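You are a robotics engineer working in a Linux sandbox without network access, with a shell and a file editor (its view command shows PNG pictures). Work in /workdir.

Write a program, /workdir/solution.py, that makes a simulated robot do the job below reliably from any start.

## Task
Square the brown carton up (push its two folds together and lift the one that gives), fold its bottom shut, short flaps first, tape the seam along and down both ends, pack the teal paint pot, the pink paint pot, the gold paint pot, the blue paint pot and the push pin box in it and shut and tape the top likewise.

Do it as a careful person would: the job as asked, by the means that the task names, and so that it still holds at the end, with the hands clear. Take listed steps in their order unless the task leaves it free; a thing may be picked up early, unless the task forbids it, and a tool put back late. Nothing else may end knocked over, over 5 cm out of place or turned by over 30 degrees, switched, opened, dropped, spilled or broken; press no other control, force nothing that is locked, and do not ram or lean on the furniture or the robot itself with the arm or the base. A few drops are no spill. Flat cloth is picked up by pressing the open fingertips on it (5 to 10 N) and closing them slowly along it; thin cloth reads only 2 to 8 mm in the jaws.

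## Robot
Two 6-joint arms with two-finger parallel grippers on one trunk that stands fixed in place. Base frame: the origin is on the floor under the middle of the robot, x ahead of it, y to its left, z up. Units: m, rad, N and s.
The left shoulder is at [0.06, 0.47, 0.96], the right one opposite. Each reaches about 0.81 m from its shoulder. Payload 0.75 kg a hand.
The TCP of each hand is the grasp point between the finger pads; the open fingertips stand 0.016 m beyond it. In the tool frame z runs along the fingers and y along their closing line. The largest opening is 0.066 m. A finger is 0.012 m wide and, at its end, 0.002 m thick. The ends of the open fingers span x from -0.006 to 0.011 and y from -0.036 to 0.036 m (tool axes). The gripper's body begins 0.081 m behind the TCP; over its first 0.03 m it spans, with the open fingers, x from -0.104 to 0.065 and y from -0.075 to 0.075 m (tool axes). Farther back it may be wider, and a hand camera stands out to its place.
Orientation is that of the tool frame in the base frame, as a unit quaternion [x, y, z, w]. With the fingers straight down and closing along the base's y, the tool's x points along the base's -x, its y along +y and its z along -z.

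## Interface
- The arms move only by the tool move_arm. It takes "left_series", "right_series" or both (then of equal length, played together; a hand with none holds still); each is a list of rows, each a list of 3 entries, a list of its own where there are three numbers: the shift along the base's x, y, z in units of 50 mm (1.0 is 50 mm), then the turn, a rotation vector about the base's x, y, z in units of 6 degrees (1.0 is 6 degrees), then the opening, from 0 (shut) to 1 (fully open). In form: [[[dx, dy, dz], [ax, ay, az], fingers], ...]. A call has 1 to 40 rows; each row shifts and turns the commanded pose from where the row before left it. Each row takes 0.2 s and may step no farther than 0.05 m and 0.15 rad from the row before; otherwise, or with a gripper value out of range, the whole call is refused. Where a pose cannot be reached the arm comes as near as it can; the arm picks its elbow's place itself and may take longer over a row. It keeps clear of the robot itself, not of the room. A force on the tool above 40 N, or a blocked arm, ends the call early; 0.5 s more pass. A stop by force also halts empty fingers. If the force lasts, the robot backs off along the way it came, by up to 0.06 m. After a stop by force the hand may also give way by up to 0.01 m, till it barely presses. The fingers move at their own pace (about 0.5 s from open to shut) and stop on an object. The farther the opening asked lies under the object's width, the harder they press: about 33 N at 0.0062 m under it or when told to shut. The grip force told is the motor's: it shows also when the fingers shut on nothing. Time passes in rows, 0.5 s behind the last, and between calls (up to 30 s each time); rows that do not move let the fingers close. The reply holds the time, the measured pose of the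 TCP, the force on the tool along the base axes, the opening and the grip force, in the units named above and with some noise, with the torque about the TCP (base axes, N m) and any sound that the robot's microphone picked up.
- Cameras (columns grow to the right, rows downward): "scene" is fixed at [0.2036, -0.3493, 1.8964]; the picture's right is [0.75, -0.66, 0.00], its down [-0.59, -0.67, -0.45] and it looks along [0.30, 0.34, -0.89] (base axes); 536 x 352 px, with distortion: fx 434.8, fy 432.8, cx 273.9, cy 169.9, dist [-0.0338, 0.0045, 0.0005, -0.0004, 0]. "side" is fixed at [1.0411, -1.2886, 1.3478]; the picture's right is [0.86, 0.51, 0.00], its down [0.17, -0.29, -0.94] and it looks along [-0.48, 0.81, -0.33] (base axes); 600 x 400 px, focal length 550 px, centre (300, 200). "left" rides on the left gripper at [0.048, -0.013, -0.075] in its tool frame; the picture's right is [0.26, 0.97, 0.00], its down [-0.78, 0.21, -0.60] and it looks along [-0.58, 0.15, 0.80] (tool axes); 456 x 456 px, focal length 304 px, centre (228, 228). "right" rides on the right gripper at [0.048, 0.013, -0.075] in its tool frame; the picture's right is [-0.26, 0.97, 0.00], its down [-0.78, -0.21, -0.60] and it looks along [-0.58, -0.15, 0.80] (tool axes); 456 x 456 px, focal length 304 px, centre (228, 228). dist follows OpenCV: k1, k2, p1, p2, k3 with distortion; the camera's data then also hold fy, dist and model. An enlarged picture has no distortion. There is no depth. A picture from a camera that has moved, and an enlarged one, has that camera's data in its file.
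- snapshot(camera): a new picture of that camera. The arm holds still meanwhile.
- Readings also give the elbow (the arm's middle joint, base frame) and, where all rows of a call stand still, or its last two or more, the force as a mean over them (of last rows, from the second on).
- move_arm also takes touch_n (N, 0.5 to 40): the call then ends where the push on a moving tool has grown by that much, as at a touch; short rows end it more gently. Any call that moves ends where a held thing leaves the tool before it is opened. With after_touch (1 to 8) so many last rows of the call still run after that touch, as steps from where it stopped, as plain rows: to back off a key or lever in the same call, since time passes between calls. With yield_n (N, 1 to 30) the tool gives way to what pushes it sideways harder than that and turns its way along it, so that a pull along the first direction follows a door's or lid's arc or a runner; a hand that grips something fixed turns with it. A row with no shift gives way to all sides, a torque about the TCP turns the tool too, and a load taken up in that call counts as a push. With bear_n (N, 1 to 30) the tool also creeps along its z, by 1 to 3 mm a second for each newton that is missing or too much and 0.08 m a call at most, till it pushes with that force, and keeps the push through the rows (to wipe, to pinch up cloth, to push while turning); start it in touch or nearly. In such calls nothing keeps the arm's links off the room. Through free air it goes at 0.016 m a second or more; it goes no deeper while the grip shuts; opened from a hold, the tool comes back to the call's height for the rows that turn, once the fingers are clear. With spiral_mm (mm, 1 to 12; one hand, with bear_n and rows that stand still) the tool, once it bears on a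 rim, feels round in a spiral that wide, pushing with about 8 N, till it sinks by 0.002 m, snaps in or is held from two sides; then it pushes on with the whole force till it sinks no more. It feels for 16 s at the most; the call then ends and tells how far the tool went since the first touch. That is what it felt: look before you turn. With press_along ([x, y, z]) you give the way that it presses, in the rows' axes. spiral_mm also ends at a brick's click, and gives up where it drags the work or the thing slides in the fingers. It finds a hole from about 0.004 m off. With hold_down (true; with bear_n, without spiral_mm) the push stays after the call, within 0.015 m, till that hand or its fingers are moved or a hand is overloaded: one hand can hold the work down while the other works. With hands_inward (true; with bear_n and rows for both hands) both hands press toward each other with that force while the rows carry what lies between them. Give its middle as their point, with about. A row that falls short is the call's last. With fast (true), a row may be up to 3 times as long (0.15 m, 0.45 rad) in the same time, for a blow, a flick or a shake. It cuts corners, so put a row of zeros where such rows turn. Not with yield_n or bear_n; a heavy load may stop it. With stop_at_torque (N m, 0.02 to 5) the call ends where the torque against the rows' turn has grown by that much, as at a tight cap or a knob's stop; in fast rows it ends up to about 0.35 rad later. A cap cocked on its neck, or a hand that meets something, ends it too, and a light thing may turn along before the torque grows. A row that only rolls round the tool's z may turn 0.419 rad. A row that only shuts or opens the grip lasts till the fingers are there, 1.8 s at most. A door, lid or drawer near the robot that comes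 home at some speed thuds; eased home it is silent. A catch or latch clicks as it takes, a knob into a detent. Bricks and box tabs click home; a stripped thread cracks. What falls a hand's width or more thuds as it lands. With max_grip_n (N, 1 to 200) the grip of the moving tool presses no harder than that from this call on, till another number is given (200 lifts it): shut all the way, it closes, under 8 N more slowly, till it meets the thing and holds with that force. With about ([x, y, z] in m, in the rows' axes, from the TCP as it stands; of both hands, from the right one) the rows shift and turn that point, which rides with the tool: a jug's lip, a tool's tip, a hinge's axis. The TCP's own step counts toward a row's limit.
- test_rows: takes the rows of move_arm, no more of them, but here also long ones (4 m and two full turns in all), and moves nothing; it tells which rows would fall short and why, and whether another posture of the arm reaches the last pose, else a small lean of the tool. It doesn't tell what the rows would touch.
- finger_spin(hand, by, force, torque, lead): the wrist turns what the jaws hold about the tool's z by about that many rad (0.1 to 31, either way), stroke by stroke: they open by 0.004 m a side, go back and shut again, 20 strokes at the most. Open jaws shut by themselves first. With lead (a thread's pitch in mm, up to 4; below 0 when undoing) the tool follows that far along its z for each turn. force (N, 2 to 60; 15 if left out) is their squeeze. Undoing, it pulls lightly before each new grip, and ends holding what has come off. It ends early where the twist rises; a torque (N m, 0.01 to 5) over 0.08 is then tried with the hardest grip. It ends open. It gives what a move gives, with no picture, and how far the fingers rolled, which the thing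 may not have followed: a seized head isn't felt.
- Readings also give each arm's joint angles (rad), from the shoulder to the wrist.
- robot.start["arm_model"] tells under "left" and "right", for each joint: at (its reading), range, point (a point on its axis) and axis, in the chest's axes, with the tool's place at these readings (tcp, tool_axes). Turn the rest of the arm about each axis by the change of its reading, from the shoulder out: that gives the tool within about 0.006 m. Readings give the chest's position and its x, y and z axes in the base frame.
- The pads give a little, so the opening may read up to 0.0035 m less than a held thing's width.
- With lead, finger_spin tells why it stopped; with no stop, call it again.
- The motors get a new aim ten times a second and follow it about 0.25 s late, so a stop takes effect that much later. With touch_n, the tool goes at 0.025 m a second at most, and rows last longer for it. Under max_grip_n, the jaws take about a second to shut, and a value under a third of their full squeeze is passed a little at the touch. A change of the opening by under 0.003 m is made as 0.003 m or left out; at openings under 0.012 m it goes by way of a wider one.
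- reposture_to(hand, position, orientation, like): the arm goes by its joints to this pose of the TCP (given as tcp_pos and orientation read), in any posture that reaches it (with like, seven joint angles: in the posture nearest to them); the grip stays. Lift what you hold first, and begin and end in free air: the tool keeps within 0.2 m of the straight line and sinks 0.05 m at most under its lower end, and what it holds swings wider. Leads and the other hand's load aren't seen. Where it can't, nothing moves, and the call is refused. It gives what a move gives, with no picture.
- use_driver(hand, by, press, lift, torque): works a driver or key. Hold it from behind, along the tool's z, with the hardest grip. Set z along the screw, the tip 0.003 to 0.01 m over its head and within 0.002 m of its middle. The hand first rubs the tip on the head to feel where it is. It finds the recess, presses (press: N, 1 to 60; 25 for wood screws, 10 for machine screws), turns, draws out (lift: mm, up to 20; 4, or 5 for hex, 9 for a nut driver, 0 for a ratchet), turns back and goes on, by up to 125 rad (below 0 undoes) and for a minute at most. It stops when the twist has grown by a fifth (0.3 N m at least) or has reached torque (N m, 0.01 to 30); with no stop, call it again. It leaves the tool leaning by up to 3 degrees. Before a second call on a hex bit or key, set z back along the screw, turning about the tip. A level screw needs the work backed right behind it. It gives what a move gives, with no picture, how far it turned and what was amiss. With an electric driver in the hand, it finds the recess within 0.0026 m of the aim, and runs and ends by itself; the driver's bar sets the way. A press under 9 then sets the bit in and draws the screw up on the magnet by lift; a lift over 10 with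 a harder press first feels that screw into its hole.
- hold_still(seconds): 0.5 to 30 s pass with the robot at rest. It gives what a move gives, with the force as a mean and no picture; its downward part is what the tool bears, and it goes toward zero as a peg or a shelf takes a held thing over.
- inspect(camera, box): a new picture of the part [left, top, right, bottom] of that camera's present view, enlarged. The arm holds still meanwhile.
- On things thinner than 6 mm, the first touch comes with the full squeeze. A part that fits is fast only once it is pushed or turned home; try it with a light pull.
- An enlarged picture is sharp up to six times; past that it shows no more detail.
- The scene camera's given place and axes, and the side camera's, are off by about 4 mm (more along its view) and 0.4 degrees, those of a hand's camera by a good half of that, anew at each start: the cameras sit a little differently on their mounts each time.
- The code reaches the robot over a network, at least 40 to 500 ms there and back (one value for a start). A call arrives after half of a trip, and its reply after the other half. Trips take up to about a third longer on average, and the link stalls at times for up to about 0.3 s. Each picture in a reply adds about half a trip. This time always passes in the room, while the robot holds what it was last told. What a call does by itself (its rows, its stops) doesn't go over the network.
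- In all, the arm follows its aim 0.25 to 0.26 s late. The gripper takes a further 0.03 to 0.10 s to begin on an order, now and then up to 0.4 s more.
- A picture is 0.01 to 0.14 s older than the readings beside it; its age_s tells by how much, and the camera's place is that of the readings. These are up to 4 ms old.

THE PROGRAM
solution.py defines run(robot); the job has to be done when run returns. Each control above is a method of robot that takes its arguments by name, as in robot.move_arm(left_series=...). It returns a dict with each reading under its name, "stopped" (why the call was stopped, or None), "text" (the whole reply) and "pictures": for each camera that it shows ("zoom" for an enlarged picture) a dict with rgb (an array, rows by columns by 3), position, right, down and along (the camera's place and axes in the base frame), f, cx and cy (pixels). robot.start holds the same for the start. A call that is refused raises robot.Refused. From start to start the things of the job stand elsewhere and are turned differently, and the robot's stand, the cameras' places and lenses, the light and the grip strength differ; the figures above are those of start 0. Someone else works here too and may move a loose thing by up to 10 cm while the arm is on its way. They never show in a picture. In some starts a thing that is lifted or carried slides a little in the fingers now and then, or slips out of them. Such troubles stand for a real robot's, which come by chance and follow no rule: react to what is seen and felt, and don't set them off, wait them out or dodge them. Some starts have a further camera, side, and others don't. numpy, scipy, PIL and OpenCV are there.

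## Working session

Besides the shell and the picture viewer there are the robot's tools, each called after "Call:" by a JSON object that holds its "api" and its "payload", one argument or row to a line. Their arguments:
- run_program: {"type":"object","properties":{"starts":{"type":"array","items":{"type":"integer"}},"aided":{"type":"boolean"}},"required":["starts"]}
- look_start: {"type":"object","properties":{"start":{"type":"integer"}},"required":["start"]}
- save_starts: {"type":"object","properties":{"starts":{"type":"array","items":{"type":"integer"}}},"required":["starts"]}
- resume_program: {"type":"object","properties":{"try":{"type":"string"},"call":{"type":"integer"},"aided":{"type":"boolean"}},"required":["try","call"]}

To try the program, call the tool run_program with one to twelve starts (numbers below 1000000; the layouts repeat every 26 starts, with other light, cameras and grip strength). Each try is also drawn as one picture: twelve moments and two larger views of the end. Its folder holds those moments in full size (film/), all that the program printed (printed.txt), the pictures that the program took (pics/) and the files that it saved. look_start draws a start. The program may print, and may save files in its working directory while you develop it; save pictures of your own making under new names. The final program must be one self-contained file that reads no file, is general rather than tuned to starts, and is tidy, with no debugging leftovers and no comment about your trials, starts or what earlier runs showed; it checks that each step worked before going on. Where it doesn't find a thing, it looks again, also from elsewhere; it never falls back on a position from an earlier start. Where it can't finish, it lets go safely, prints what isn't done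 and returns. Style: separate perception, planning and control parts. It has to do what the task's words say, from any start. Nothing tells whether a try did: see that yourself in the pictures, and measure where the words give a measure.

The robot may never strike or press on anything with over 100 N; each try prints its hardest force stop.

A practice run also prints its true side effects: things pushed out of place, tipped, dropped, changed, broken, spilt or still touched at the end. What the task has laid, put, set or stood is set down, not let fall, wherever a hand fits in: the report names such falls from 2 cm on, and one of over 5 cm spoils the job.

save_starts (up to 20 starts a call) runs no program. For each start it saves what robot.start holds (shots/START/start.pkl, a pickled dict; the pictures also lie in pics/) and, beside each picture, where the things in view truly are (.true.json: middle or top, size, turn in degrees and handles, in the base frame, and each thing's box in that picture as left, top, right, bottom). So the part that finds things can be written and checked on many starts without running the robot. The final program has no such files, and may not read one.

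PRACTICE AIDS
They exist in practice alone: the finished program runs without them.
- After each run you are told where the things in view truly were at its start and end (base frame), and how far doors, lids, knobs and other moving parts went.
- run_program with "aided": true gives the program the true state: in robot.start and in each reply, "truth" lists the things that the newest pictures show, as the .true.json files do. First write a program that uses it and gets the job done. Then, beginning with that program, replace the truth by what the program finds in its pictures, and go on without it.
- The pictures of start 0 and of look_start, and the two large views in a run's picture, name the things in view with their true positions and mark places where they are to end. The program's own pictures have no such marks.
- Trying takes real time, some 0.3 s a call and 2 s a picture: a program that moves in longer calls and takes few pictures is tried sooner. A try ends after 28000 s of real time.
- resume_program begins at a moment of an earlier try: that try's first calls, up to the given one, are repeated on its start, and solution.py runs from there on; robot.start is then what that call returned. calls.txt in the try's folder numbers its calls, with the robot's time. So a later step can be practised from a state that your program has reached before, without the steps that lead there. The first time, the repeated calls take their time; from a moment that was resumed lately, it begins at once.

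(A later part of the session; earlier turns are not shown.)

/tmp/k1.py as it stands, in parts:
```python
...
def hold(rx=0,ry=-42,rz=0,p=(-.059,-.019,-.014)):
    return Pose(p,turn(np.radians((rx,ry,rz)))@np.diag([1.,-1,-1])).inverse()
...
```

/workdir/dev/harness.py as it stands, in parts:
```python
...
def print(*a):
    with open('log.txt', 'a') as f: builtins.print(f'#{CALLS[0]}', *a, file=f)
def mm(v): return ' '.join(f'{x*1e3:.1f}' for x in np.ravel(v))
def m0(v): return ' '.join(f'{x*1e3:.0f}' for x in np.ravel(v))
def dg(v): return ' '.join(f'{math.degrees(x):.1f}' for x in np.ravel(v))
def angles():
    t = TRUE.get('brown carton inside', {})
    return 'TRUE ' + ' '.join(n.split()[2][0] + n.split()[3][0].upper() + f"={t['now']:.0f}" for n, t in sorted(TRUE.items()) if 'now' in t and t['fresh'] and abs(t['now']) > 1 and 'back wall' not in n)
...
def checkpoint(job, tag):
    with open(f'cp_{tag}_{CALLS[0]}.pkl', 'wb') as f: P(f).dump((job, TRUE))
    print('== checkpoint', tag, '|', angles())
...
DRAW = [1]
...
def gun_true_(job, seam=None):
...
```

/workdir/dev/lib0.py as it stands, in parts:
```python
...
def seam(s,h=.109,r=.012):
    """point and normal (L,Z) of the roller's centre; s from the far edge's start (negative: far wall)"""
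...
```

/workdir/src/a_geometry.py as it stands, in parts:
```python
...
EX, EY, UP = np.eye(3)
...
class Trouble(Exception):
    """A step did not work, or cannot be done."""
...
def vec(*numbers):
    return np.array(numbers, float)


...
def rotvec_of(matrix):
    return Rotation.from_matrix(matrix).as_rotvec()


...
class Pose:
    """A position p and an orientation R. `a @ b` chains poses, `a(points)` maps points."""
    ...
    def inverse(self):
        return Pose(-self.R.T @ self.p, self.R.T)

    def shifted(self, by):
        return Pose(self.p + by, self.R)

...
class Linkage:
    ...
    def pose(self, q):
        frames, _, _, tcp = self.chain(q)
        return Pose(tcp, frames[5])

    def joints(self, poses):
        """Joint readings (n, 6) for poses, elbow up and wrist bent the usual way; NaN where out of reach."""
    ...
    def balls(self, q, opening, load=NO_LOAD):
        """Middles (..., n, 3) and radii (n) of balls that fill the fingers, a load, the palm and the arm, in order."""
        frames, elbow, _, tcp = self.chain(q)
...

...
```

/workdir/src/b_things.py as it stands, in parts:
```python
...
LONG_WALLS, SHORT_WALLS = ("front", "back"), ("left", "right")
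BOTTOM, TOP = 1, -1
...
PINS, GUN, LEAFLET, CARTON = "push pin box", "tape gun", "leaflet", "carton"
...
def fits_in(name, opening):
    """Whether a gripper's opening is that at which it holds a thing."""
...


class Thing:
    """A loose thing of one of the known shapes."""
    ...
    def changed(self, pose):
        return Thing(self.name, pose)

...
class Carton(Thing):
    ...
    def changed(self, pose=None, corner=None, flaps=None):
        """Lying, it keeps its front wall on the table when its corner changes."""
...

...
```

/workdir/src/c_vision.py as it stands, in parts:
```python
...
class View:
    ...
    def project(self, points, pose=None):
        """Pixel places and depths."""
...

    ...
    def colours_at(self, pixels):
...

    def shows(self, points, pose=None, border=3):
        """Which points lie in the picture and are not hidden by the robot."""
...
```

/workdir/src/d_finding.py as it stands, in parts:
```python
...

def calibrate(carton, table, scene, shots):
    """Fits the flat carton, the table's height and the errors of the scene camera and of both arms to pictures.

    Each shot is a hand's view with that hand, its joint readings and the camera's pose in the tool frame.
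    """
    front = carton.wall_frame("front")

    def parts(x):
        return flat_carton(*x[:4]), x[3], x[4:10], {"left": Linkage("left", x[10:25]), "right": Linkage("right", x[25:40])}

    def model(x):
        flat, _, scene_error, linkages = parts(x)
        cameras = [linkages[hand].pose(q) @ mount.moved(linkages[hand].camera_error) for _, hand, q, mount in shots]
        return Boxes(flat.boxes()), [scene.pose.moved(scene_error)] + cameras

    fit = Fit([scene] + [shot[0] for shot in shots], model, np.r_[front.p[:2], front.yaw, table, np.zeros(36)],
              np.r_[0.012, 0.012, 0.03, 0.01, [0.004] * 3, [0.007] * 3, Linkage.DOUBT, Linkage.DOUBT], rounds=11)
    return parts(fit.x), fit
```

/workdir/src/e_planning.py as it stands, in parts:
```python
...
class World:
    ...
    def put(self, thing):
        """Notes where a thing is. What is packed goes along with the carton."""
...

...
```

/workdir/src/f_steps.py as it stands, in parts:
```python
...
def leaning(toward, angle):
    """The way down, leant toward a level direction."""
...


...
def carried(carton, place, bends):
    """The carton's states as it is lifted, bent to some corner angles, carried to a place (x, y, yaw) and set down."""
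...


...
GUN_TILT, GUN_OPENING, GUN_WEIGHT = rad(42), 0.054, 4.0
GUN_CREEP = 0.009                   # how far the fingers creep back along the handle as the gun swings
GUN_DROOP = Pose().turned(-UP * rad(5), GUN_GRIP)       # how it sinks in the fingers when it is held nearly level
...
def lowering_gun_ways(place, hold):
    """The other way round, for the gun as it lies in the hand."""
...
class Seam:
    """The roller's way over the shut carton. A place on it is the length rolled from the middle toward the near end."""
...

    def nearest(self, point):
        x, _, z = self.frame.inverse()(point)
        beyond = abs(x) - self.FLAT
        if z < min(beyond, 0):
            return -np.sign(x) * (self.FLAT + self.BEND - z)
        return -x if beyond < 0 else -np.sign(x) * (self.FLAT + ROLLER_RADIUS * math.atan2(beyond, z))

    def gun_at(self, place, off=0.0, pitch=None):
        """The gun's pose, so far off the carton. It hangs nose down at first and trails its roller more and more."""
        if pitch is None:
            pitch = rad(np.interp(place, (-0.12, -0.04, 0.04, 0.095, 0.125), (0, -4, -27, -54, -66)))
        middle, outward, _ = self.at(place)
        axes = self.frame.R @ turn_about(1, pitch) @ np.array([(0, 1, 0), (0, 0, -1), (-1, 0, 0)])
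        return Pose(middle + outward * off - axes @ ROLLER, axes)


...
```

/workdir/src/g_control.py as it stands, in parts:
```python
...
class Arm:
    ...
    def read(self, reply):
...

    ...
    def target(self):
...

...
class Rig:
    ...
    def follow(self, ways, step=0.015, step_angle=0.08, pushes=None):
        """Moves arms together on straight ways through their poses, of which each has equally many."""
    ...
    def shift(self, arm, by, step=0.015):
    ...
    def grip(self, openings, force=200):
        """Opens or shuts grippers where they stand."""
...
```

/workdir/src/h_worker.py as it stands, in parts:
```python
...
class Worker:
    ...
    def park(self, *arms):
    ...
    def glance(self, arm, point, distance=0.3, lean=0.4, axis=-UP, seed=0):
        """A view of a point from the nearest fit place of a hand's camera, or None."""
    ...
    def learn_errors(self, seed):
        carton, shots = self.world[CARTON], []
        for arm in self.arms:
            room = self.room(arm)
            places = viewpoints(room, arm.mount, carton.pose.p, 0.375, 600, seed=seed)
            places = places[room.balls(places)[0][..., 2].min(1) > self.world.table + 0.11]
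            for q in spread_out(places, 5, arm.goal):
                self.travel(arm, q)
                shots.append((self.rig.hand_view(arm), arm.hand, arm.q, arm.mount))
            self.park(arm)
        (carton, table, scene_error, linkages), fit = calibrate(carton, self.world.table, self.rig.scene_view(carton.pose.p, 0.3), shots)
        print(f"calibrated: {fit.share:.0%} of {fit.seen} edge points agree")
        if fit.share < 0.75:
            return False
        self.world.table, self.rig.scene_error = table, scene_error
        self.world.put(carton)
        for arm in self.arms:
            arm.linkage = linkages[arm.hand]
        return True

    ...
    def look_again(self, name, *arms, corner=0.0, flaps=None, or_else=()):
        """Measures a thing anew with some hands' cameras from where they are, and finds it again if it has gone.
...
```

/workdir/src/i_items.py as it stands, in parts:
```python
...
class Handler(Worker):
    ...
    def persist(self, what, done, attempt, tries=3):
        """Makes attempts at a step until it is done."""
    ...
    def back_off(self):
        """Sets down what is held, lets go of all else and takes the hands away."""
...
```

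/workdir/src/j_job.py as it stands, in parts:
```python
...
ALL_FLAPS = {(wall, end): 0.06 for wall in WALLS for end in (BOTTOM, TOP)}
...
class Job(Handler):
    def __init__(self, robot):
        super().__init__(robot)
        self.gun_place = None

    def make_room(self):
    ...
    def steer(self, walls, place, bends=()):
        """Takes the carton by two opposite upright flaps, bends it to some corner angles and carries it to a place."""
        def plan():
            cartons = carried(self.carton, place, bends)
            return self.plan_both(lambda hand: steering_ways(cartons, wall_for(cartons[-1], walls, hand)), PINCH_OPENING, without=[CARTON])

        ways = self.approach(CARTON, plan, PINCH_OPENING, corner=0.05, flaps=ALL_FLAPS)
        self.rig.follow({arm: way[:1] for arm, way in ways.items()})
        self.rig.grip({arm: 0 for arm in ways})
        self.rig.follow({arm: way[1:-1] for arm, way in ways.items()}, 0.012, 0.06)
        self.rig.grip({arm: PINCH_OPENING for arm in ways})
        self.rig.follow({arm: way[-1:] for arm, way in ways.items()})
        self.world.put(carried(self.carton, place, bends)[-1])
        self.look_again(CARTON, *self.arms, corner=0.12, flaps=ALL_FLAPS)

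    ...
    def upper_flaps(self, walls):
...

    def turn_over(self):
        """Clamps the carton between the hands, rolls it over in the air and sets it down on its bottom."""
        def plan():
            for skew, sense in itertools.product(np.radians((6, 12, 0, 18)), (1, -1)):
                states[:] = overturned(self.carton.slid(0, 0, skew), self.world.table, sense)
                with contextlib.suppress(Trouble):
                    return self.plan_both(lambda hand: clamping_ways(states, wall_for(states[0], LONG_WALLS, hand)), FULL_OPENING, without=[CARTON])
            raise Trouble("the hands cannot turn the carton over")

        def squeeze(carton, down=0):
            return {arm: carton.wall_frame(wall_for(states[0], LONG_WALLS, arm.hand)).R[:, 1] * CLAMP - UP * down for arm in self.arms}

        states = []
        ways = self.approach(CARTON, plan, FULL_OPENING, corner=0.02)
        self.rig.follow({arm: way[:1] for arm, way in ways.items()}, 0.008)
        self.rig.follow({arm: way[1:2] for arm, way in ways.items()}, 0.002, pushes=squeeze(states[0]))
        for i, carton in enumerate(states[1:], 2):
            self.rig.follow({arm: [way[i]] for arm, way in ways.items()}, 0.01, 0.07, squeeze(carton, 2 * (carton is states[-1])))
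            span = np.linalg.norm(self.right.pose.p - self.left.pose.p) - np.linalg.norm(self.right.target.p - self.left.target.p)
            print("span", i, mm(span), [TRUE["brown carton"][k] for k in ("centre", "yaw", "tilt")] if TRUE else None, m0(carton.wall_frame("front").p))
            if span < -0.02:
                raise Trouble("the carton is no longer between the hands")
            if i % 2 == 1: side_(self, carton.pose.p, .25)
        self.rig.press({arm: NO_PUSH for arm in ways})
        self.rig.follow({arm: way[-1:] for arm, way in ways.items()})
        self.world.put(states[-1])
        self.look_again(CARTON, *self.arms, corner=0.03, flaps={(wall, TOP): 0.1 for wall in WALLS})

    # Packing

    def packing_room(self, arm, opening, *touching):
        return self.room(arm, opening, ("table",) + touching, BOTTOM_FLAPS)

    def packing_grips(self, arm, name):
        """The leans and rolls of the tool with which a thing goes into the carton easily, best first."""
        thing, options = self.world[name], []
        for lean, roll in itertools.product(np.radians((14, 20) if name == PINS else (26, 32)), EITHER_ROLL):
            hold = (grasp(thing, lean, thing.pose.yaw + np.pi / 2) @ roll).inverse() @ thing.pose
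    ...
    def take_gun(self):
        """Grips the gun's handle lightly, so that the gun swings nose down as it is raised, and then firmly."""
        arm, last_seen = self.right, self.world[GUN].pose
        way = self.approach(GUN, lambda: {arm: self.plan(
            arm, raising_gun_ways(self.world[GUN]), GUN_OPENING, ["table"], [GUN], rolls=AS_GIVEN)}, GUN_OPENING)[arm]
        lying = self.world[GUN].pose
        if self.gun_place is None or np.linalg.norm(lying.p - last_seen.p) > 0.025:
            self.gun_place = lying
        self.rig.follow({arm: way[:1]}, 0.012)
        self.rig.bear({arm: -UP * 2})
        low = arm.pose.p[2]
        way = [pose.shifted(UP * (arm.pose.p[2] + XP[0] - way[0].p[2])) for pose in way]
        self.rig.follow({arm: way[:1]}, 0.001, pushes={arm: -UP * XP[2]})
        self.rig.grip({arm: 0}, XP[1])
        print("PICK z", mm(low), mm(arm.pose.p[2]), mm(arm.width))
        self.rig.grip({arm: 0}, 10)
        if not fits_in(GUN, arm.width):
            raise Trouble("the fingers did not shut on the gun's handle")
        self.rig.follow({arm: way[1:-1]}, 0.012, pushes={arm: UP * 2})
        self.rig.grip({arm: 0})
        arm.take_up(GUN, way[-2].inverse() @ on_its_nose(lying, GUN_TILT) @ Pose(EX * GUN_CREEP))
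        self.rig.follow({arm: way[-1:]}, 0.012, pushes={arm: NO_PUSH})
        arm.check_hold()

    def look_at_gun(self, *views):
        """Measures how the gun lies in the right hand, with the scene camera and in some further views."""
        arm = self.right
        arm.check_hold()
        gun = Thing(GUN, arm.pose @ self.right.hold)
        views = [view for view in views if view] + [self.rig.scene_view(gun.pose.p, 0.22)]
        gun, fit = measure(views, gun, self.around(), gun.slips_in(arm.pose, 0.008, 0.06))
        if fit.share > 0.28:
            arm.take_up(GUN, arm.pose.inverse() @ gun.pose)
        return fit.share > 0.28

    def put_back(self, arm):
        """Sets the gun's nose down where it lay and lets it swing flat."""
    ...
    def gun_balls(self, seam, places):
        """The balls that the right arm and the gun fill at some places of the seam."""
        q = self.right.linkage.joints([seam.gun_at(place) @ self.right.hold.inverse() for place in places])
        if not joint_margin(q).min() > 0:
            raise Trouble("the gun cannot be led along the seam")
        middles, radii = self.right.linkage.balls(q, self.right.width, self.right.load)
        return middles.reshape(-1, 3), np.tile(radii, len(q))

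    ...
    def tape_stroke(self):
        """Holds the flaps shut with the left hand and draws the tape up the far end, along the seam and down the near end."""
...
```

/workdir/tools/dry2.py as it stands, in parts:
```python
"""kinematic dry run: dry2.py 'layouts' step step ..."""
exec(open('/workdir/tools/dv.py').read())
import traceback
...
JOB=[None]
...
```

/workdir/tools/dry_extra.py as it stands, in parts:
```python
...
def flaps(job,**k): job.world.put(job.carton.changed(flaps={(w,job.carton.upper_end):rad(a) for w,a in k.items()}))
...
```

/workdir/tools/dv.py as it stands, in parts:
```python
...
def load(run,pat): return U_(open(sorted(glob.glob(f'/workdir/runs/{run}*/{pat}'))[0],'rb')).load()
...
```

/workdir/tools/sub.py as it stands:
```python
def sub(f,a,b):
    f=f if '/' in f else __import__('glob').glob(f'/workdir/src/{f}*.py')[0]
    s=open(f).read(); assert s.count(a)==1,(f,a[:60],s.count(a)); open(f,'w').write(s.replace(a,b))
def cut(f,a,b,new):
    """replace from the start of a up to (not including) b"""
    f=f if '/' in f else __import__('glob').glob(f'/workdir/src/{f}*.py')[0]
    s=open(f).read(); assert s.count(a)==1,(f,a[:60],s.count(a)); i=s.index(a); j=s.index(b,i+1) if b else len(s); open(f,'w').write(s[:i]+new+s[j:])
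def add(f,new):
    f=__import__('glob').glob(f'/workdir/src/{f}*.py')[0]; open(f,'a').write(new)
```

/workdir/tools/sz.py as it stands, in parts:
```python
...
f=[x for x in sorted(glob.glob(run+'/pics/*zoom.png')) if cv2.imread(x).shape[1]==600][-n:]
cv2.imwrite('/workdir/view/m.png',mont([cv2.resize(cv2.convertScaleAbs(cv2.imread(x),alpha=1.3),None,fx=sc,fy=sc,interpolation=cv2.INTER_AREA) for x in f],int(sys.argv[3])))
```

Call:
{"api": "resume_program", "payload": {
  "try": "111_start4",
  "call": 726,
  "aided": true
}}

```text
start 4: the program ran to its end; ended at 1955 s after 181 calls; force stops 0; side effects: none; picture: runs/119_start4/film.png
truly, at the start (base frame, m): brown carton middle [0.463, 0.092, 0.742], turned -93.0 degrees; teal paint pot middle [0.59, 0.215, 0.76], turned -79.0 degrees; brown carton inside top [0.421, 0.095, 0.818], turned -93.0 degrees; pink paint pot middle [0.61, 0.322, 0.76], turned -102.0 degrees; gold paint pot middle [0.499, -0.312, 0.76], turned -84.0 degrees; blue paint pot middle [0.743, -0.344, 0.76], turned -105.0 degrees; push pin box middle [0.463, 0.29, 0.757], turned -90.0 degrees; brown carton left bottom flap middle [0.382, 0.127, 0.748], turned to 0.0 degrees (shut 90.0, open 0.0); brown carton back bottom flap middle [0.369, -0.053, 0.751], turned to 0.0 degrees (shut 90.0, open 0.0); brown carton front bottom flap middle [0.377, 0.097, 0.742], turned to 0.0 degrees (shut 90.0, open 0.0); brown carton left wall middle [0.464, 0.123, 0.748], turned to 2.0 degrees (shut 90.0, open 0.0); brown carton back wall middle [0.455, -0.057, 0.751], turned to 178.0 degrees (shut 90.0, open 0.0); brown carton left top flap middle [0.547, 0.118, 0.748], turned to 0.0 degrees (shut 90.0, open 0.0);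 brown carton front top flap middle [0.549, 0.088, 0.742], turned to 0.0 degrees (shut 90.0, open 0.0); brown carton back top flap middle [0.542, -0.062, 0.751], turned to 0.0 degrees (shut 90.0, open 0.0)
truly, at the end (base frame, m): brown carton middle [0.371, -0.116, 0.79], turned 145.0 degrees; push pin box middle [0.406, -0.055, 0.764], turned 13.0 degrees; brown carton back top flap middle [0.439, -0.012, 0.862], turned to 51.1 degrees (shut 90.0, open 0.0); red tape gun middle [0.521, -0.482, 0.769], turned 17.0 degrees; brown carton front top flap middle [0.388, -0.091, 0.861], turned to 53.0 degrees (shut 90.0, open 0.0); brown carton right top flap middle [0.357, -0.012, 0.835], turned to 88.1 degrees (shut 90.0, open 0.0); brown carton left top flap middle [0.469, -0.092, 0.835], turned to 88.2 degrees (shut 90.0, open 0.0); brown carton back wall middle [0.456, 0.012, 0.79], turned to 91.4 degrees (shut 90.0, open 0.0); brown carton right wall middle [0.326, 0.01, 0.79], turned to 88.6 degrees (shut 90.0, open 0.0); brown carton back bottom flap middle [0.434, -0.019, 0.742], turned to 90.0 degrees (shut 90.0, open 0.0); brown carton right bottom flap middle [0.357, -0.012, 0.745], turned to 89.7 degrees (shut 90.0, open 0.0); brown carton left bottom flap middle [0.469, -0.092, 0.745], turned to 89.7 degrees (shut 90.0, open 0.0); brown carton front bottom flap middle [0.392, -0.084, 0.742], turned to 90.0 degrees (shut 90.0, open 0.0); carton leaflet middle [0.768, -0.025, 0.873], turned -88.0 degrees
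truly, parts that move: brown carton left bottom flap turns from 90 (shut) to 0 (open) degrees: 0 at the start, 0 to 89.7 on the way, 89.7 at the end; brown carton back bottom flap turns from 90 (shut) to 0 (open) degrees: 0 at the start, 0 to 90 on the way, 90 at the end; brown carton front bottom flap turns from 90 (shut) to 0 (open) degrees: 0 at the start, 0 to 90 on the way, 90 at the end; brown carton left wall turns from 90 (shut) to 0 (open) degrees: 2 at the start, 2 to 88.6 on the way, 88.6 at the end; brown carton back wall turns from 90 (shut) to 0 (open) degrees: 178 at the start, 91.4 to 178 on the way, 91.4 at the end; brown carton left top flap turns from 90 (shut) to 0 (open) degrees: 0 at the start, 0 to 88.2 on the way, 88.2 at the end; brown carton front top flap turns from 90 (shut) to 0 (open) degrees: 0 at the start, 0 to 53 on the way, 53 at the end; brown carton back top flap turns from 90 (shut) to 0 (open) degrees: 0 at the start, 0 to 51.1 on the way, 51.1 at the end
```

```bash
cd /workdir; grep -h -E "PICK|Error|Trouble" $(ls -d runs/* | tail -1)/log.txt | cut -c1-220
```

```text
#735 PICK z 756.5 757.4 19.7
#739 PICK (0, 30, 1) 19.7 19.9 19.7 19.2 19.2 | hold -56.0 -13.6 -19.8 rot 2.8 -41.9 -1.2 EST -62.2 -18.0 -12.7 rot 0.0 -42.0 0.0
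#748 PICK back [0.52, -0.479, 0.769] 17.0
#758 PICK z 756.8 757.6 19.7
#762 PICK (0, 30, 1) 19.7 19.9 19.7 19.2 19.2 | hold -54.9 -13.2 -18.6 rot 3.5 -42.1 -1.2 EST -62.4 -18.0 -12.5 rot 0.0 -42.0 -0.0
#771 PICK back [0.519, -0.479, 0.769] 17.0
#781 PICK z 756.6 757.4 19.7
#785 PICK (0, 30, 0) 19.7 19.7 19.7 19.2 19.2 | hold -55.4 -11.6 -18.9 rot 9.1 -40.6 -4.0 EST -62.2 -18.0 -12.6 rot -0.0 -42.0 -0.0
#794 PICK back [0.52, -0.48, 0.769] 16.0
#804 PICK z 756.4 758.4 20.2
#808 PICK (0, 20, 0) 20.2 20.2 19.7 19.4 19.4 | hold -55.8 -14.6 -17.6 rot -0.3 -42.6 -0.4 EST -62.1 -18.0 -12.8 rot 0.0 -42.0 0.0
#817 PICK back [0.521, -0.481, 0.769] 17.0
#826 PICK z 756.6 761.9 21.8
#830 PICK (0.005, 10, 0) 21.8 21.8 22.1 21.6 21.6 | hold -59.0 -10.9 -12.1 rot 14.2 -43.7 -6.9 EST -65.5 -18.0 -9.0 rot -0.0 -42.0 -0.0
#839 PICK back [0.517, -0.482, 0.769] 17.0
#848 PICK z 756.5 766.7 21.8
#852 PICK (0.009, 10, 0) 21.8 21.8 22.1 21.6 21.6 | hold -60.5 -13.7 -6.5 rot -3.6 -44.6 1.0 EST -68.2 -18.0 -6.1 rot 0.0 -42.0 -0.0
#861 PICK back [0.519, -0.481, 0.769] 17.0
#871 PICK z 756.8 757.5 19.7
#875 PICK (0, 30, 2) 19.7 19.7 19.7 19.2 19.2 | hold -55.2 -14.5 -18.9 rot 2.1 -42.2 -0.9 EST -62.4 -18.0 -12.5 rot 0.0 -42.0 0.0
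#884 PICK back [0.521, -0.481, 0.769] 17.0
#894 PICK z 756.8 758.2 19.7
#898 PICK (0.0015, 30, 0) 19.7 19.9 19.7 19.2 19.2 | hold -55.7 -10.1 -17.8 rot 12.4 -40.0 -5.5 EST -63.3 -18.0 -11.4 rot 0.0 -42.0 0.0
#907 PICK back [0.521, -0.482, 0.769] 17.0
```

```bash
cd /workdir; PYTHONPATH=tools python3 - <<'E'
from sub import *
cut('j','        low = arm.pose.p[2]\n','        self.rig.follow({arm: way[1:-1]}, 0.012, pushes={arm: UP * 2})','''        way = [pose.shifted(UP * (arm.pose.p[2] - way[0].p[2])) for pose in way]
        self.rig.follow({arm: way[:1]}, 0.001, pushes={arm: -UP})
        self.rig.grip({arm: 0}, 30)
        if not (fits_in(GUN, arm.width) and arm.width < DEEP_GRIP):
            raise Trouble("the fingers did not shut deep round the gun's handle")
        self.rig.grip({arm: 0}, 10)
''')
sub('j','@ Pose(EX * GUN_CREEP))','@ Pose(GUN_CREEP))')
sub('f','GUN_CREEP = 0.009                   # how far the fingers creep back along the handle as the gun swings','''DEEP_GRIP = 0.021                   # a wider grip on the handle is a shallow one, in which the gun swivels
GUN_CREEP = vec(0.003, 0, 0.006)    # how the gun creeps between the fingers as it swings''')
E
sed -n '/def take_gun/,/def look_at_gun/p' src/j_job.py; cat tools/dv.py; cat dev/t6.py; ls runs/*/tapeviews.pkl
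```

```text
    def take_gun(self):
        """Grips the gun's handle lightly, so that the gun swings nose down as it is raised, and then firmly."""
        arm, last_seen = self.right, self.world[GUN].pose
        way = self.approach(GUN, lambda: {arm: self.plan(
            arm, raising_gun_ways(self.world[GUN]), GUN_OPENING, ["table"], [GUN], rolls=AS_GIVEN)}, GUN_OPENING)[arm]
        lying = self.world[GUN].pose
        if self.gun_place is None or np.linalg.norm(lying.p - last_seen.p) > 0.025:
            self.gun_place = lying
        self.rig.follow({arm: way[:1]}, 0.012)
        self.rig.bear({arm: -UP * 2})
        way = [pose.shifted(UP * (arm.pose.p[2] - way[0].p[2])) for pose in way]
        self.rig.follow({arm: way[:1]}, 0.001, pushes={arm: -UP})
        self.rig.grip({arm: 0}, 30)
        if not (fits_in(GUN, arm.width) and arm.width < DEEP_GRIP):
            raise Trouble("the fingers did not shut deep round the gun's handle")
        self.rig.grip({arm: 0}, 10)
        self.rig.follow({arm: way[1:-1]}, 0.012, pushes={arm: UP * 2})
        self.rig.grip({arm: 0})
        arm.take_up(GUN, way[-2].inverse() @ on_its_nose(lying, GUN_TILT) @ Pose(GUN_CREEP))
        self.rig.follow({arm: way[-1:]}, 0.012, pushes={arm: NO_PUSH})
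        arm.check_hold()

    def look_at_gun(self, *views):
"""helpers for offline work with the sources"""
import sys,pickle,json,glob,time,os
sys.path.insert(0,'/workdir/tools')
from mont import mont
for f in sorted(glob.glob('/workdir/src/*.py')): exec(compile(open(f).read(),f,'exec'))
np.set_printoptions(precision=3,suppress=True,linewidth=200)
campose=camera_pose
def truths(s):
    T={}
    for f in glob.glob(f'/workdir/shots/{s}/pics/*.true.json'):
        for t in json.load(open(f))['things']: T[t['name']]=t
    return T
def drawfit(view,cam,boxes,im=None,gain=1.2):
    im=np.clip(view.rgb[...,::-1]*255*gain,0,255).astype('uint8').copy() if im is None else im
    o=Outline(view,cam,boxes)
    if len(o.index):
        off,cl=o.search(view,np.full(len(o.index),4.))
        for p,i,d,c in zip(o.pixels,o.inner,off,cl):
            cv2.circle(im,tuple(int(round(v*8)) for v in p),10,((255,128,0) if i else (0,255,0)) if abs(d)<2 and c>.15 else (0,0,255),-1,cv2.LINE_AA,3)
    return im
def layout(s):
    D=pickle.load(open('/workdir/view/worlds.pkl','rb'))[s]; w=World()
    for n,(x,y,a) in D.items():
        w.put(flat_carton(x,y,a,.74) if n==CARTON else Thing(n,Pose.on_level(x,y,.74+GUN_MIDDLE*(n==GUN),a)))
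    return w
LAYOUTS=list(range(14))+[20]
LK={h:Linkage(h) for h in HANDS}
class U_(pickle.Unpickler):
    def persistent_load(s, i): return None if i=='robot' else globals()[i]
def load(run,pat): return U_(open(sorted(glob.glob(f'/workdir/runs/{run}*/{pat}'))[0],'rb')).load()
def show(views,thing,around,k=2,crop=True,cams=None):
    ims=[]
    for i,v in enumerate(views):
        im=cv2.resize(np.clip(v.rgb[...,::-1]*300,0,255).astype('uint8'),None,fx=k,fy=k,interpolation=cv2.INTER_CUBIC)
        o=Outline(v,cams[i] if cams else v.pose,Boxes(thing.boxes()+[Box(b.name,b.pose,b.half,None,b.drum) for b in around]))
        if len(o.index):
            for p,inn,d,c in zip(o.pixels,o.inner,*o.search(v,np.full(len(o.index),4.))):
                cv2.circle(im,tuple(int(round(((x+.5)*k-.5)*8)) for x in p),12,((255,128,0) if inn else (0,255,0)) if abs(d)<2 and c>.15 else (255,0,255) if inn else (0,0,255),-1,cv2.LINE_AA,3)
            if crop:
                lo=np.maximum(o.pixels.min(0)-30,0).astype(int)*k; hi=(o.pixels.max(0)+30).astype(int)*k; im=im[lo[1]:hi[1],lo[0]:hi[0]]
        ims.append(im)
    return ims
RESUME=('112_start4','gun')
def trial(job):
    DRAW[0]=0
    job.tape_stroke(); checkpoint(job,'taped')
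    job.put_back(job.right); checkpoint(job,'returned')
    seam=Seam(job.carton); views=[]
    for arm,s in ((job.left,-1),(job.right,1)):
        views.append(job.glance(arm,seam.frame((s*0.09,0,-0.02)),0.3,0.1,leaning(-s*seam.frame.R[:,0],rad(50))))
        job.park(arm)
    views.append(job.rig.scene_view(job.carton.pose.p,0.2))
    with open('tapeviews.pkl','wb') as f: P(f).dump((views,job.carton))
runs/111_start4/tapeviews.pkl
runs/113_start4/tapeviews.pkl
runs/115_start4/tapeviews.pkl
```

```bash
cd /workdir; cat > /tmp/tv.py <<'E'
exec(open('/workdir/tools/dv.py').read())
rows=[]
for run in ('111','113','115'):
    views,carton=load(run,'tapeviews.pkl'); seam=Seam(carton); ims=[]
    for k,v in enumerate(views):
        if k<2:
            s=(-1,1)[k]; a,b=np.meshgrid(np.arange(-.075,.075,.0005),np.arange(-.03,.095,.0005))
            pts=np.stack([np.where(b<0,s*(Seam.FLAT+b),s*Seam.FLAT),a,-np.maximum(b,0)],-1)
        else:
            a,b=np.meshgrid(np.arange(-.12,.12,.0005),np.arange(-.0625,.0625,.0005)); pts=np.stack([a,b,0*a],-1)
        px=v.project(seam.frame(pts))[0]; im=v.colours_at(px)
        hsv=cv2.cvtColor(im,cv2.COLOR_RGB2HSV)
        ims.append(np.vstack([np.clip(im[:250,:,::-1]*330,0,255),np.repeat(np.clip((hsv[:250,:,1:2]-.3)*500,0,255),3,2)]).astype('uint8'))
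    rows.append(np.hstack(ims))
cv2.imwrite('view/m.png',np.vstack(rows))
E
python3 /tmp/tv.py
```

```text
(no output)
```

View /workdir/view/m.png

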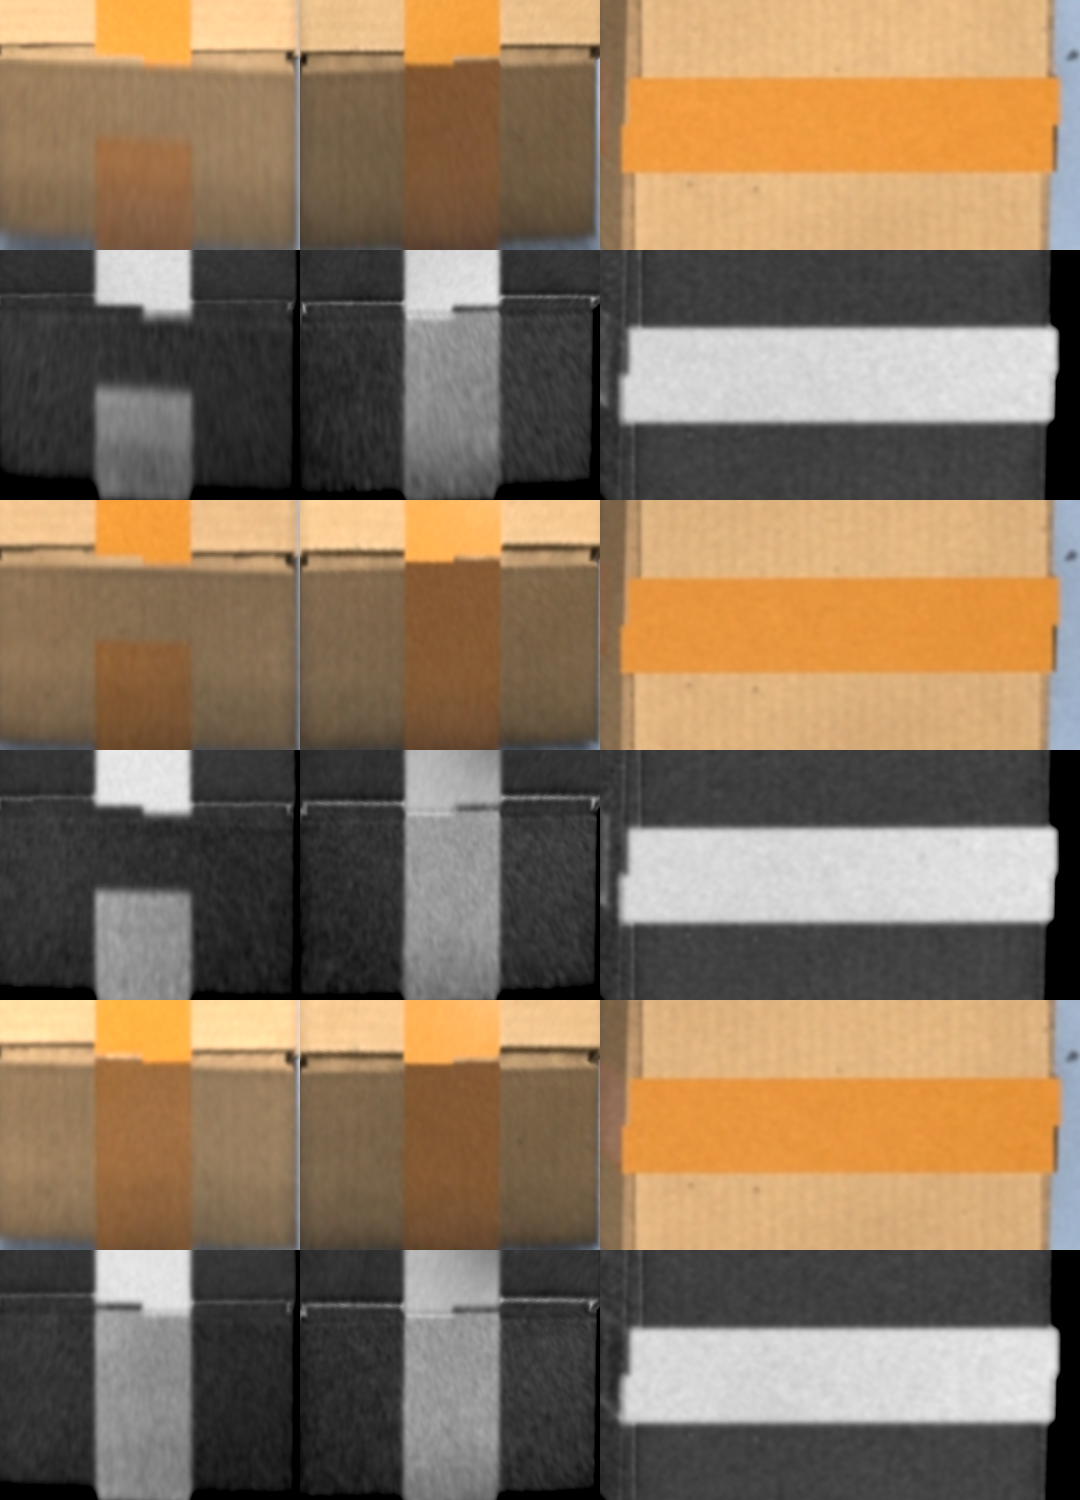

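```bash
cd /workdir; cp -r src old/src_119; PYTHONPATH=tools python3 - <<'E'
from sub import *
import re
p='/workdir/src/j_job.py'; s=open(p).read()
s=''.join(l for l in s.splitlines(True) if not re.match(r'\s*(if i % 2 == 1: )?(print|side_)\(',l))
s=s.replace('self.right.hold','RIGHT_HOLD')
open(p,'w').write(s)
sub('j','gun = Thing(GUN, arm.pose @ RIGHT_HOLD)','gun = Thing(GUN, arm.pose @ arm.hold)')
sub('j','lowering_gun_ways(self.gun_place, RIGHT_HOLD)','lowering_gun_ways(self.gun_place, arm.hold)')
sub('j','''        q = self.right.linkage.joints([seam.gun_at(place) @ RIGHT_HOLD.inverse() for place in places])''','''        arm = self.right
        q = arm.linkage.joints([seam.gun_at(place) @ arm.hold.inverse() for place in places])''')
sub('j','self.right.linkage.balls(q, self.right.width, self.right.load)','arm.linkage.balls(q, arm.width, arm.load)')
s=open(p).read().replace('RIGHT_HOLD','right.hold'); open(p,'w').write(s)
cut('f','    def nearest(self, point):','    def gun_at(','')
sub('j','''        self.world.put(carried(self.carton, place, bends)[-1])
        self.look_again(CARTON, *self.arms, corner=0.12, flaps=ALL_FLAPS)''','''        pinched = [(wall, self.carton.upper_end) for wall in walls]
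        self.world.put(carried(self.carton, place, bends)[-1].changed(flaps={flap: 0.6 * self.carton.flaps[flap] for flap in pinched}))
        self.look_again(CARTON, *self.arms, corner=0.12, flaps={**ALL_FLAPS, **dict.fromkeys(pinched, 0.12)})''')
sub('d','''def calibrate(''','''def tape_shown(view, points, across):
    """Which of some points on the carton have tape on both sides of them: it is deeper in colour than the card farther out."""
    row = points[:, None] + np.outer((-0.01, 0.01, -0.045, 0.045), across)
    saturation = cv2.cvtColor(view.colours_at(view.project(row)[0]), cv2.COLOR_RGB2HSV)[..., 1]
    return view.shows(row).all(1) & (saturation[:, :2].min(1) - saturation[:, 2:].mean(1) > 0.06)


def calibrate(''')
sub('j','''        self.gun_place = None
''','''        self.gun_place, self.taped = None, set()
''')
sub('j','''    def turn_over(self):
        """Clamps''','''    def roll_over(self):
        """Clamps''')
sub('j','''    # Packing
''','''    def turn_over(self):
        self.persist("turning the carton over", lambda: self.carton.upper_end == TOP, self.roll_over)

    # Packing
''')
add('j','''
    def tape_holds(self, arm):
        """Looks with a hand's camera at whether the tape lies along its half of the seam and down that end."""
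        frame, side = Seam(self.carton).frame, -1 if arm is self.left else 1
        points = [(side * x, 0, 0) for x in np.arange(0, 0.1, 0.01)] + [(side * Seam.FLAT, 0, -z) for z in np.arange(0.015, 0.036, 0.004)]
        for seed in range(3):
            view = self.glance(arm, frame((side * 0.09, 0, -0.02)), 0.3, 0.1 + 0.1 * seed, leaning(-side * frame.R[:, 0], rad(50)), seed)
            if view is not None and tape_shown(view, frame(points), frame.R[:, 1]).all():
                return True
        return False

    def tape(self):
        """Tapes the upper seam and puts the gun back."""
        end = self.carton.upper_end

        def attempt():
            self.persist("taking the gun", lambda: self.right.held == GUN, self.take_gun, 4)
            self.tape_stroke()
            self.put_back(self.right)
            self.park()
            self.look_again(CARTON, flaps={(wall, end): 0.1 for wall in LONG_WALLS})
            for arm in self.arms:
                if min(self.upper_flaps(LONG_WALLS)) < rad(80) or not self.tape_holds(arm):
                    raise Trouble("the tape does not lie all along the seam and down both ends")
                self.park(arm)
            self.taped.add(end)

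        self.persist("taping the seam", lambda: end in self.taped, attempt)

    def steps(self):
        return [("finding the things", self.survey), ("squaring the carton up", self.square_up),
                ("folding the bottom shut", self.fold_shut), ("taping the bottom", self.tape),
                ("turning the carton over", self.turn_over), ("packing", self.pack),
                ("folding the top shut", self.fold_shut), ("taping the top", self.tape)]
''')
sub('i','''        for arm in self.arms:
            if arm.held:
                self.put_back(arm)
''','''        for arm in self.arms:
            if arm.held:
                with contextlib.suppress(Trouble):
                    self.rig.shift(arm, UP * 0.04)
                self.put_back(arm)
''')
E
cat > src/k_run.py <<'E'


def run(robot):
    job = Job(robot)
    steps = job.steps()
    try:
        while steps:
            steps[0][1]()
            print("done:", steps.pop(0)[0])
    except Trouble as trouble:
        print(f"stopped, as {trouble}. Not done: {', '.join(what for what, _ in steps)}")
        try:
            job.back_off()
        except Trouble as further:
            print(f"the hands could not be cleared: {further}")
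E
cat >> dev/harness.py <<'E'
def _wrap(cls, name, after=None, before=None):
    f = getattr(cls, name)
    def g(self, *a, **k):
        if before: before(self, *a, **k)
        r = f(self, *a, **k)
        if after: after(self, r, *a, **k)
        return r
    setattr(cls, name, g)
def _short(a): return ' '.join(x if isinstance(x, str) else x.hand if isinstance(x, Arm) else '' for x in a)
for _n in 'lay_straight open_out stand_up steer fold_pair fold_long_flaps press_shut roll_over put_in nudge shift_item take_gun tape_stroke put_back back_off search set_roller'.split():
    _wrap(Job, _n, before=lambda s, *a, _n=_n, **k: print('>', _n, _short(a), '|', angles()))
_wrap(Job, 'tape_holds', after=lambda s, r, arm: print('tape_holds', arm.hand, r))
_wrap(Job, 'take_gun', after=lambda s, r: print('gun taken', mm(s.right.width), gun_true_(s)))
_wrap(Job, 'look_at_gun', after=lambda s, r, *a: print('gun seen', r, gun_true_(s)))
_wrap(Job, 'look_at_load', after=lambda s, r, arm: print('hold', mm(arm.hold.p), dg(rotvec_of(arm.hold.R)), mm(arm.width), TRUE.get(arm.held, {}).get('tilt')))
_wrap(Rig, 'drive', after=lambda s, r, *a: print('     drive', mm(r), [round(float(np.linalg.norm(a.push)), 1) for a in s.arms.values()], angles(), TRUE.get('brown carton', {}).get('centre')))
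def _follow(s, r, ways, *a, **k):
    job = JOB[0]
    if s.right in ways and s.right.held == GUN and 'brown carton' in TRUE and (np.any(s.right.push) or k.get('pushes')):
        seam = Seam(job.carton)
        if np.linalg.norm(s.right.pose(s.right.contact) - seam.frame.p) < .17:
            print('     tape', m0(seam.frame.inverse()(s.right.pose(s.right.contact))), m0(s.right.width), gun_true_(job, seam))
    elif len(ways) == 2 and np.any(s.left.push) and np.any(s.right.push) and sys._getframe(2).f_code.co_name in ('squeeze', 'roll_over'):
        t = TRUE.get('brown carton', {})
        print('     span', mm(np.linalg.norm(s.right.pose.p - s.left.pose.p) - np.linalg.norm(s.right.target.p - s.left.target.p)), angles(), t.get('centre'), t.get('tilt'))
import sys
_wrap(Rig, 'follow', after=_follow)
TAGS = 'surveyed square bottom btaped over packed top done'.split()
def all_steps(job, first=0, last=8):
    for k, (what, step) in list(enumerate(job.steps()))[first:last]:
        t0 = time.process_time()
        try: step()
        except Trouble:
            print('FAILED', what, traceback.format_exc()); job.back_off(); return
        print('done:', what, 'cpu', round(time.process_time() - t0)); checkpoint(job, TAGS[k])
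E
cat > dev/all.py <<'E'
RESUME=None
def trial(job):
    DRAW[0]=0
    all_steps(job)
E
tools/b.sh all; grep -n "print(" src/*.py; sed -n '/def tape_stroke/,/def tape_holds/p' src/j_job.py; cat tools/l.sh; cat tools/dry_extra.py; sed -n 1,200p tools/dry2.py
```

```text
src/h_worker.py:122:        print(f"calibrated: {fit.share:.0%} of {fit.seen} edge points agree")
src/i_items.py:21:                print(f"trouble with {what}: {trouble}")
src/k_run.py:9:            print("done:", steps.pop(0)[0])
src/k_run.py:11:        print(f"stopped, as {trouble}. Not done: {', '.join(what for what, _ in steps)}")
src/k_run.py:15:            print(f"the hands could not be cleared: {further}")
    def tape_stroke(self):
        """Holds the flaps shut with the left hand and draws the tape up the far end, along the seam and down the near end."""
        left, right, end = self.left, self.right, self.carton.upper_end
        flaps = [(wall, end) for wall in WALLS]
        seam = Seam(self.carton)
        self.travel(right, seam.gun_at(Seam.START, 0.045).shifted(UP * 0.02) @ right.hold.inverse())
        self.look_at_gun(self.glance(left, right.pose(right.hold((0.07, 0, 0))), 0.3, 0.15, leaning(seam.frame.R[:, 0], rad(65))))
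        hanging = right.hold
        astride = self.approach(CARTON, lambda: {left: self.plan(
            left, astride_ways(Seam(self.carton)), FULL_OPENING, WALLS, flaps, self.gun_balls(Seam(self.carton), (Seam.START, -0.12, Seam.CAUGHT)))},
            FULL_OPENING, flaps=dict.fromkeys(flaps, 0.1))[left]
        self.rig.follow({left: astride}, 0.008, pushes={left: -UP * 8})
        self.rig.press({left: -UP * HOLD_DOWN})
        self.world.put(self.carton.changed(flaps=dict.fromkeys(flaps, np.pi / 2)))
        seam = Seam(self.look_again(CARTON, left, corner=0.02))
        self.set_roller(seam, Seam.START, [Seam.START - 0.008])
        self.roll_tape(seam, Seam.START, -Seam.WALL - 0.006)
        self.set_roller(seam, 0.012 - Seam.FLAT, np.linspace(-Seam.WALL, 0.008 - Seam.FLAT, 4))
        self.roll_tape(seam, 0.012 - Seam.FLAT, Seam.CAUGHT)

        self.rig.press({left: NO_PUSH})
        self.rig.follow({left: [backed(left.target, 0.04)]})
        way = self.plan(left, side_hold_ways(seam), 0, WALLS, flaps, self.gun_balls(seam, np.linspace(Seam.CAUGHT, Seam.END, 8)))
        self.travel(left, way[0], 0)
        self.rig.follow({left: way[1:]}, 0.008)
        self.rig.press({left: -UP * HOLD_DOWN})
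        seam = Seam(self.look_again(CARTON, left))
        self.roll_tape(seam, Seam.CAUGHT, Seam.FLAT - 0.006)
        right.take_up(GUN, hanging @ GUN_DROOP)
        self.set_roller(seam, Seam.WALL + 0.022, np.linspace(Seam.FLAT, Seam.WALL + 0.02, 5))
        self.roll_tape(seam, Seam.WALL + 0.022, Seam.END)
        self.rig.sounds.clear()
        for k, pitch in enumerate(degrees(-52, -30, 5), 1):
            self.rig.follow({right: [seam.gun_at(Seam.END + 0.004 * k, 0.001 * k, pitch) @ right.hold.inverse()]}, 0.008,
                            pushes={right: seam.frame.R[:, 0] * 7 - UP * 3})
            if any("snap" in sound for sound in self.rig.sounds):
                break
        self.rig.press({right: NO_PUSH})
        away = seam.gun_at(Seam.END, 0.03, pitch) @ right.hold.inverse()
        self.rig.follow({right: [away, away.shifted(UP * 0.09)]}, 0.01)
        self.rig.press({left: NO_PUSH})
        self.rig.follow({left: way[:1]})

    def tape_holds(self, arm):
#!/bin/bash
# l.sh [run] : log of a run (default: newest)
d=$(ls -d /workdir/runs/${1:-}* | tail -1); echo $d; cut -c1-${2:-230} $d/log.txt
side_=side=lambda *a,**k:None; angles_=lambda:''; TRUE={}; m0=mm=dg=lambda v:''
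import builtins
def print(*a):
    if a and a[0] not in ('','z','span'): builtins.print(*a)
def stood(job,corner=34): job.world.put(standing_carton(*STAND_PLACE,.74,rad(corner)))
def upright(job,place=None):
    place=place or WORK_PLACE
    job.world.put(Carton(Pose.on_level(*place[:2],.74+LONG_HINGE+BOARD/2,place[2])@Pose(R=turn_about(0,np.pi)),np.pi/2,{(w,e):np.pi/2*(e==BOTTOM) for w in WALLS for e in (1,-1)}))
Job.stood=stood; Job.upright=upright
def flaps(job,**k): job.world.put(job.carton.changed(flaps={(w,job.carton.upper_end):rad(a) for w,a in k.items()}))
def at(job,place): job.world.put(standing_carton(*place,.74))
Job.flaps=flaps; Job.at=at
_p=print
def print(*a):
    if a and not isinstance(a[0],int): _p(*a)
gun_true_=lambda *a:''
Job.look_at_gun=lambda s,*a:None
def print(*a):
    if a and not isinstance(a[0],int) and a[0] not in ('tape','cut') and a[-1] is not None: _p(*a)
def both(job): job.take_gun(); job.tape_stroke(); job.put_back(job.right)
Job.both=both
def upright(job,place=None): job.world.put(upright_carton(*(place or WORK_PLACE),.74))
Job.upright=upright
Job.at=lambda job,place,d=(0,0,0): at(job,vec(*place)+vec(*d))
Job.look_at_load=lambda s,a:None
Worker.recognise=lambda s,*a,**k:True
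Rig.hand_view=lambda s,a:1
mm=m0=lambda v:' '.join(f'{x*1e3:.0f}' for x in np.ravel(v)); dg=lambda v:' '.join(f'{math.degrees(x):.0f}' for x in np.ravel(v))
def print(*a):
    if a and not isinstance(a[0],int) and a[0] not in (*QUIET,'tape','cut','hold','down','span','z','free','') and a[-1] is not None: builtins.print(*a)
QUIET=[]
"""kinematic dry run: dry2.py 'layouts' step step ..."""
exec(open('/workdir/tools/dv.py').read())
import traceback
START=pickle.load(open('/workdir/shots/20/start.pkl','rb'))
class Fake:
    start=START; Refused=KeyError
STAT={}
def play(self,tracks,pushes=None,**o):
    job=JOB[0]; STAT['calls']=STAT.get('calls',0)+1; STAT['rows']=STAT.get('rows',0)+len(next(iter(tracks.values())))
    Q={a:np.array(tracks[a]) if a in tracks else a.goal[None] for a in job.arms}
    for arm,t in tracks.items():
        t=np.array(t); arm.goal=arm.q=t[-1]; arm.push=(pushes or {}).get(arm,arm.push)
        STAT['m'+arm.hand[0]]=min(STAT.get('m'+arm.hand[0],9),joint_margin(t).min())
        arm.width=arm.opening if arm.opening>0 else WIDTH(arm)
        B=job.around(); m,r=arm.linkage.balls(t,arm.width,arm.load); d=(Boxes(B).distance(m)-r[:,None]).min(0)
        nf=FINGER_BALLS+len(arm.load)
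        for k,b in enumerate(B):
            n=b.name if b.name in job.world.things or b.name in('deck','table') else 'carton'
            own=n=='table' or n=='carton' or (n!='deck' and np.linalg.norm(job.world[n].pose.p-job.world[n].pose.p*0-arm.pose.p)<(.2 if n==GUN else .09)) or n==HELD.get(arm)
            if n=='carton' and not CARTON_TOO[0]: continue
            g=d[nf:,k].min() if own else d[:,k].min(); key=arm.hand[0]+':'+n[:4]
            if g<.012: STAT[key]=min(STAT.get(key,9),g)
    g=ball_gap(*(a.linkage.balls(Q[a],a.width,a.load) for a in job.arms)).min()
    if g<.02: STAT['arms']=min(STAT.get('arms',9),g)
HELD={}; CARTON_TOO=[False]
def WIDTH(arm):
    job=JOB[0]
    if arm in HELD and (len(arm.load) or HELD[arm]==GUN and arm.width==.022): return .022 if HELD[arm]==GUN else .05
    for n in ITEMS:
        if n in job.world.things and n not in job.world.packed and np.linalg.norm(job.world[n].pose.p+UP*.03-arm.pose.p)<.02: HELD[arm]=n; return .05
    if GUN in job.world.things and np.linalg.norm(job.world[GUN].pose((-.046,-.018,-.014))-arm.pose.p)<.03: HELD[arm]=GUN; return .022
    return .003
Rig.play=play; Rig.wait=lambda s,t:None; Rig.anchor=lambda s:None
Rig.hand_view=lambda s,a:None; Rig.scene_view=lambda s,*a:None
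bare_table=lambda v,s:np.ones(len(s),bool)
Worker.look_again=lambda s,name,*a,**k:s.world[name]
JOB=[None]
if os.path.exists('tools/dry_extra.py'): exec(open('tools/dry_extra.py').read())
def dry(s,steps):
    job=JOB[0]=Job(Fake()); job.world=layout(s); job.park(); out=f'{s:2d}'
    for st in steps:
        STAT.clear(); t0=time.time(); quiet=st.startswith('_'); st=st.lstrip('_')
        try: eval('job.'+st+('' if '(' in st else '()'),{**globals(),'job':job})
        except Trouble as e: out+=f' | {st} TROUBLE {e}'; break
        if not quiet: out+=f' | {st[:9]} {time.time()-t0:.0f}s '+' '.join(f'{k} {v:.2f}' if k in('ml','mr') else f'{k} {v}' if k in ('calls','rows') else f'{k} {v*1e3:.0f}' for k,v in STAT.items() if k!='rows')
    print(out); return job
if __name__=='__main__':
    for s in (LAYOUTS if sys.argv[1]=='all' else eval(sys.argv[1]+',')): dry(s,sys.argv[2:])
```

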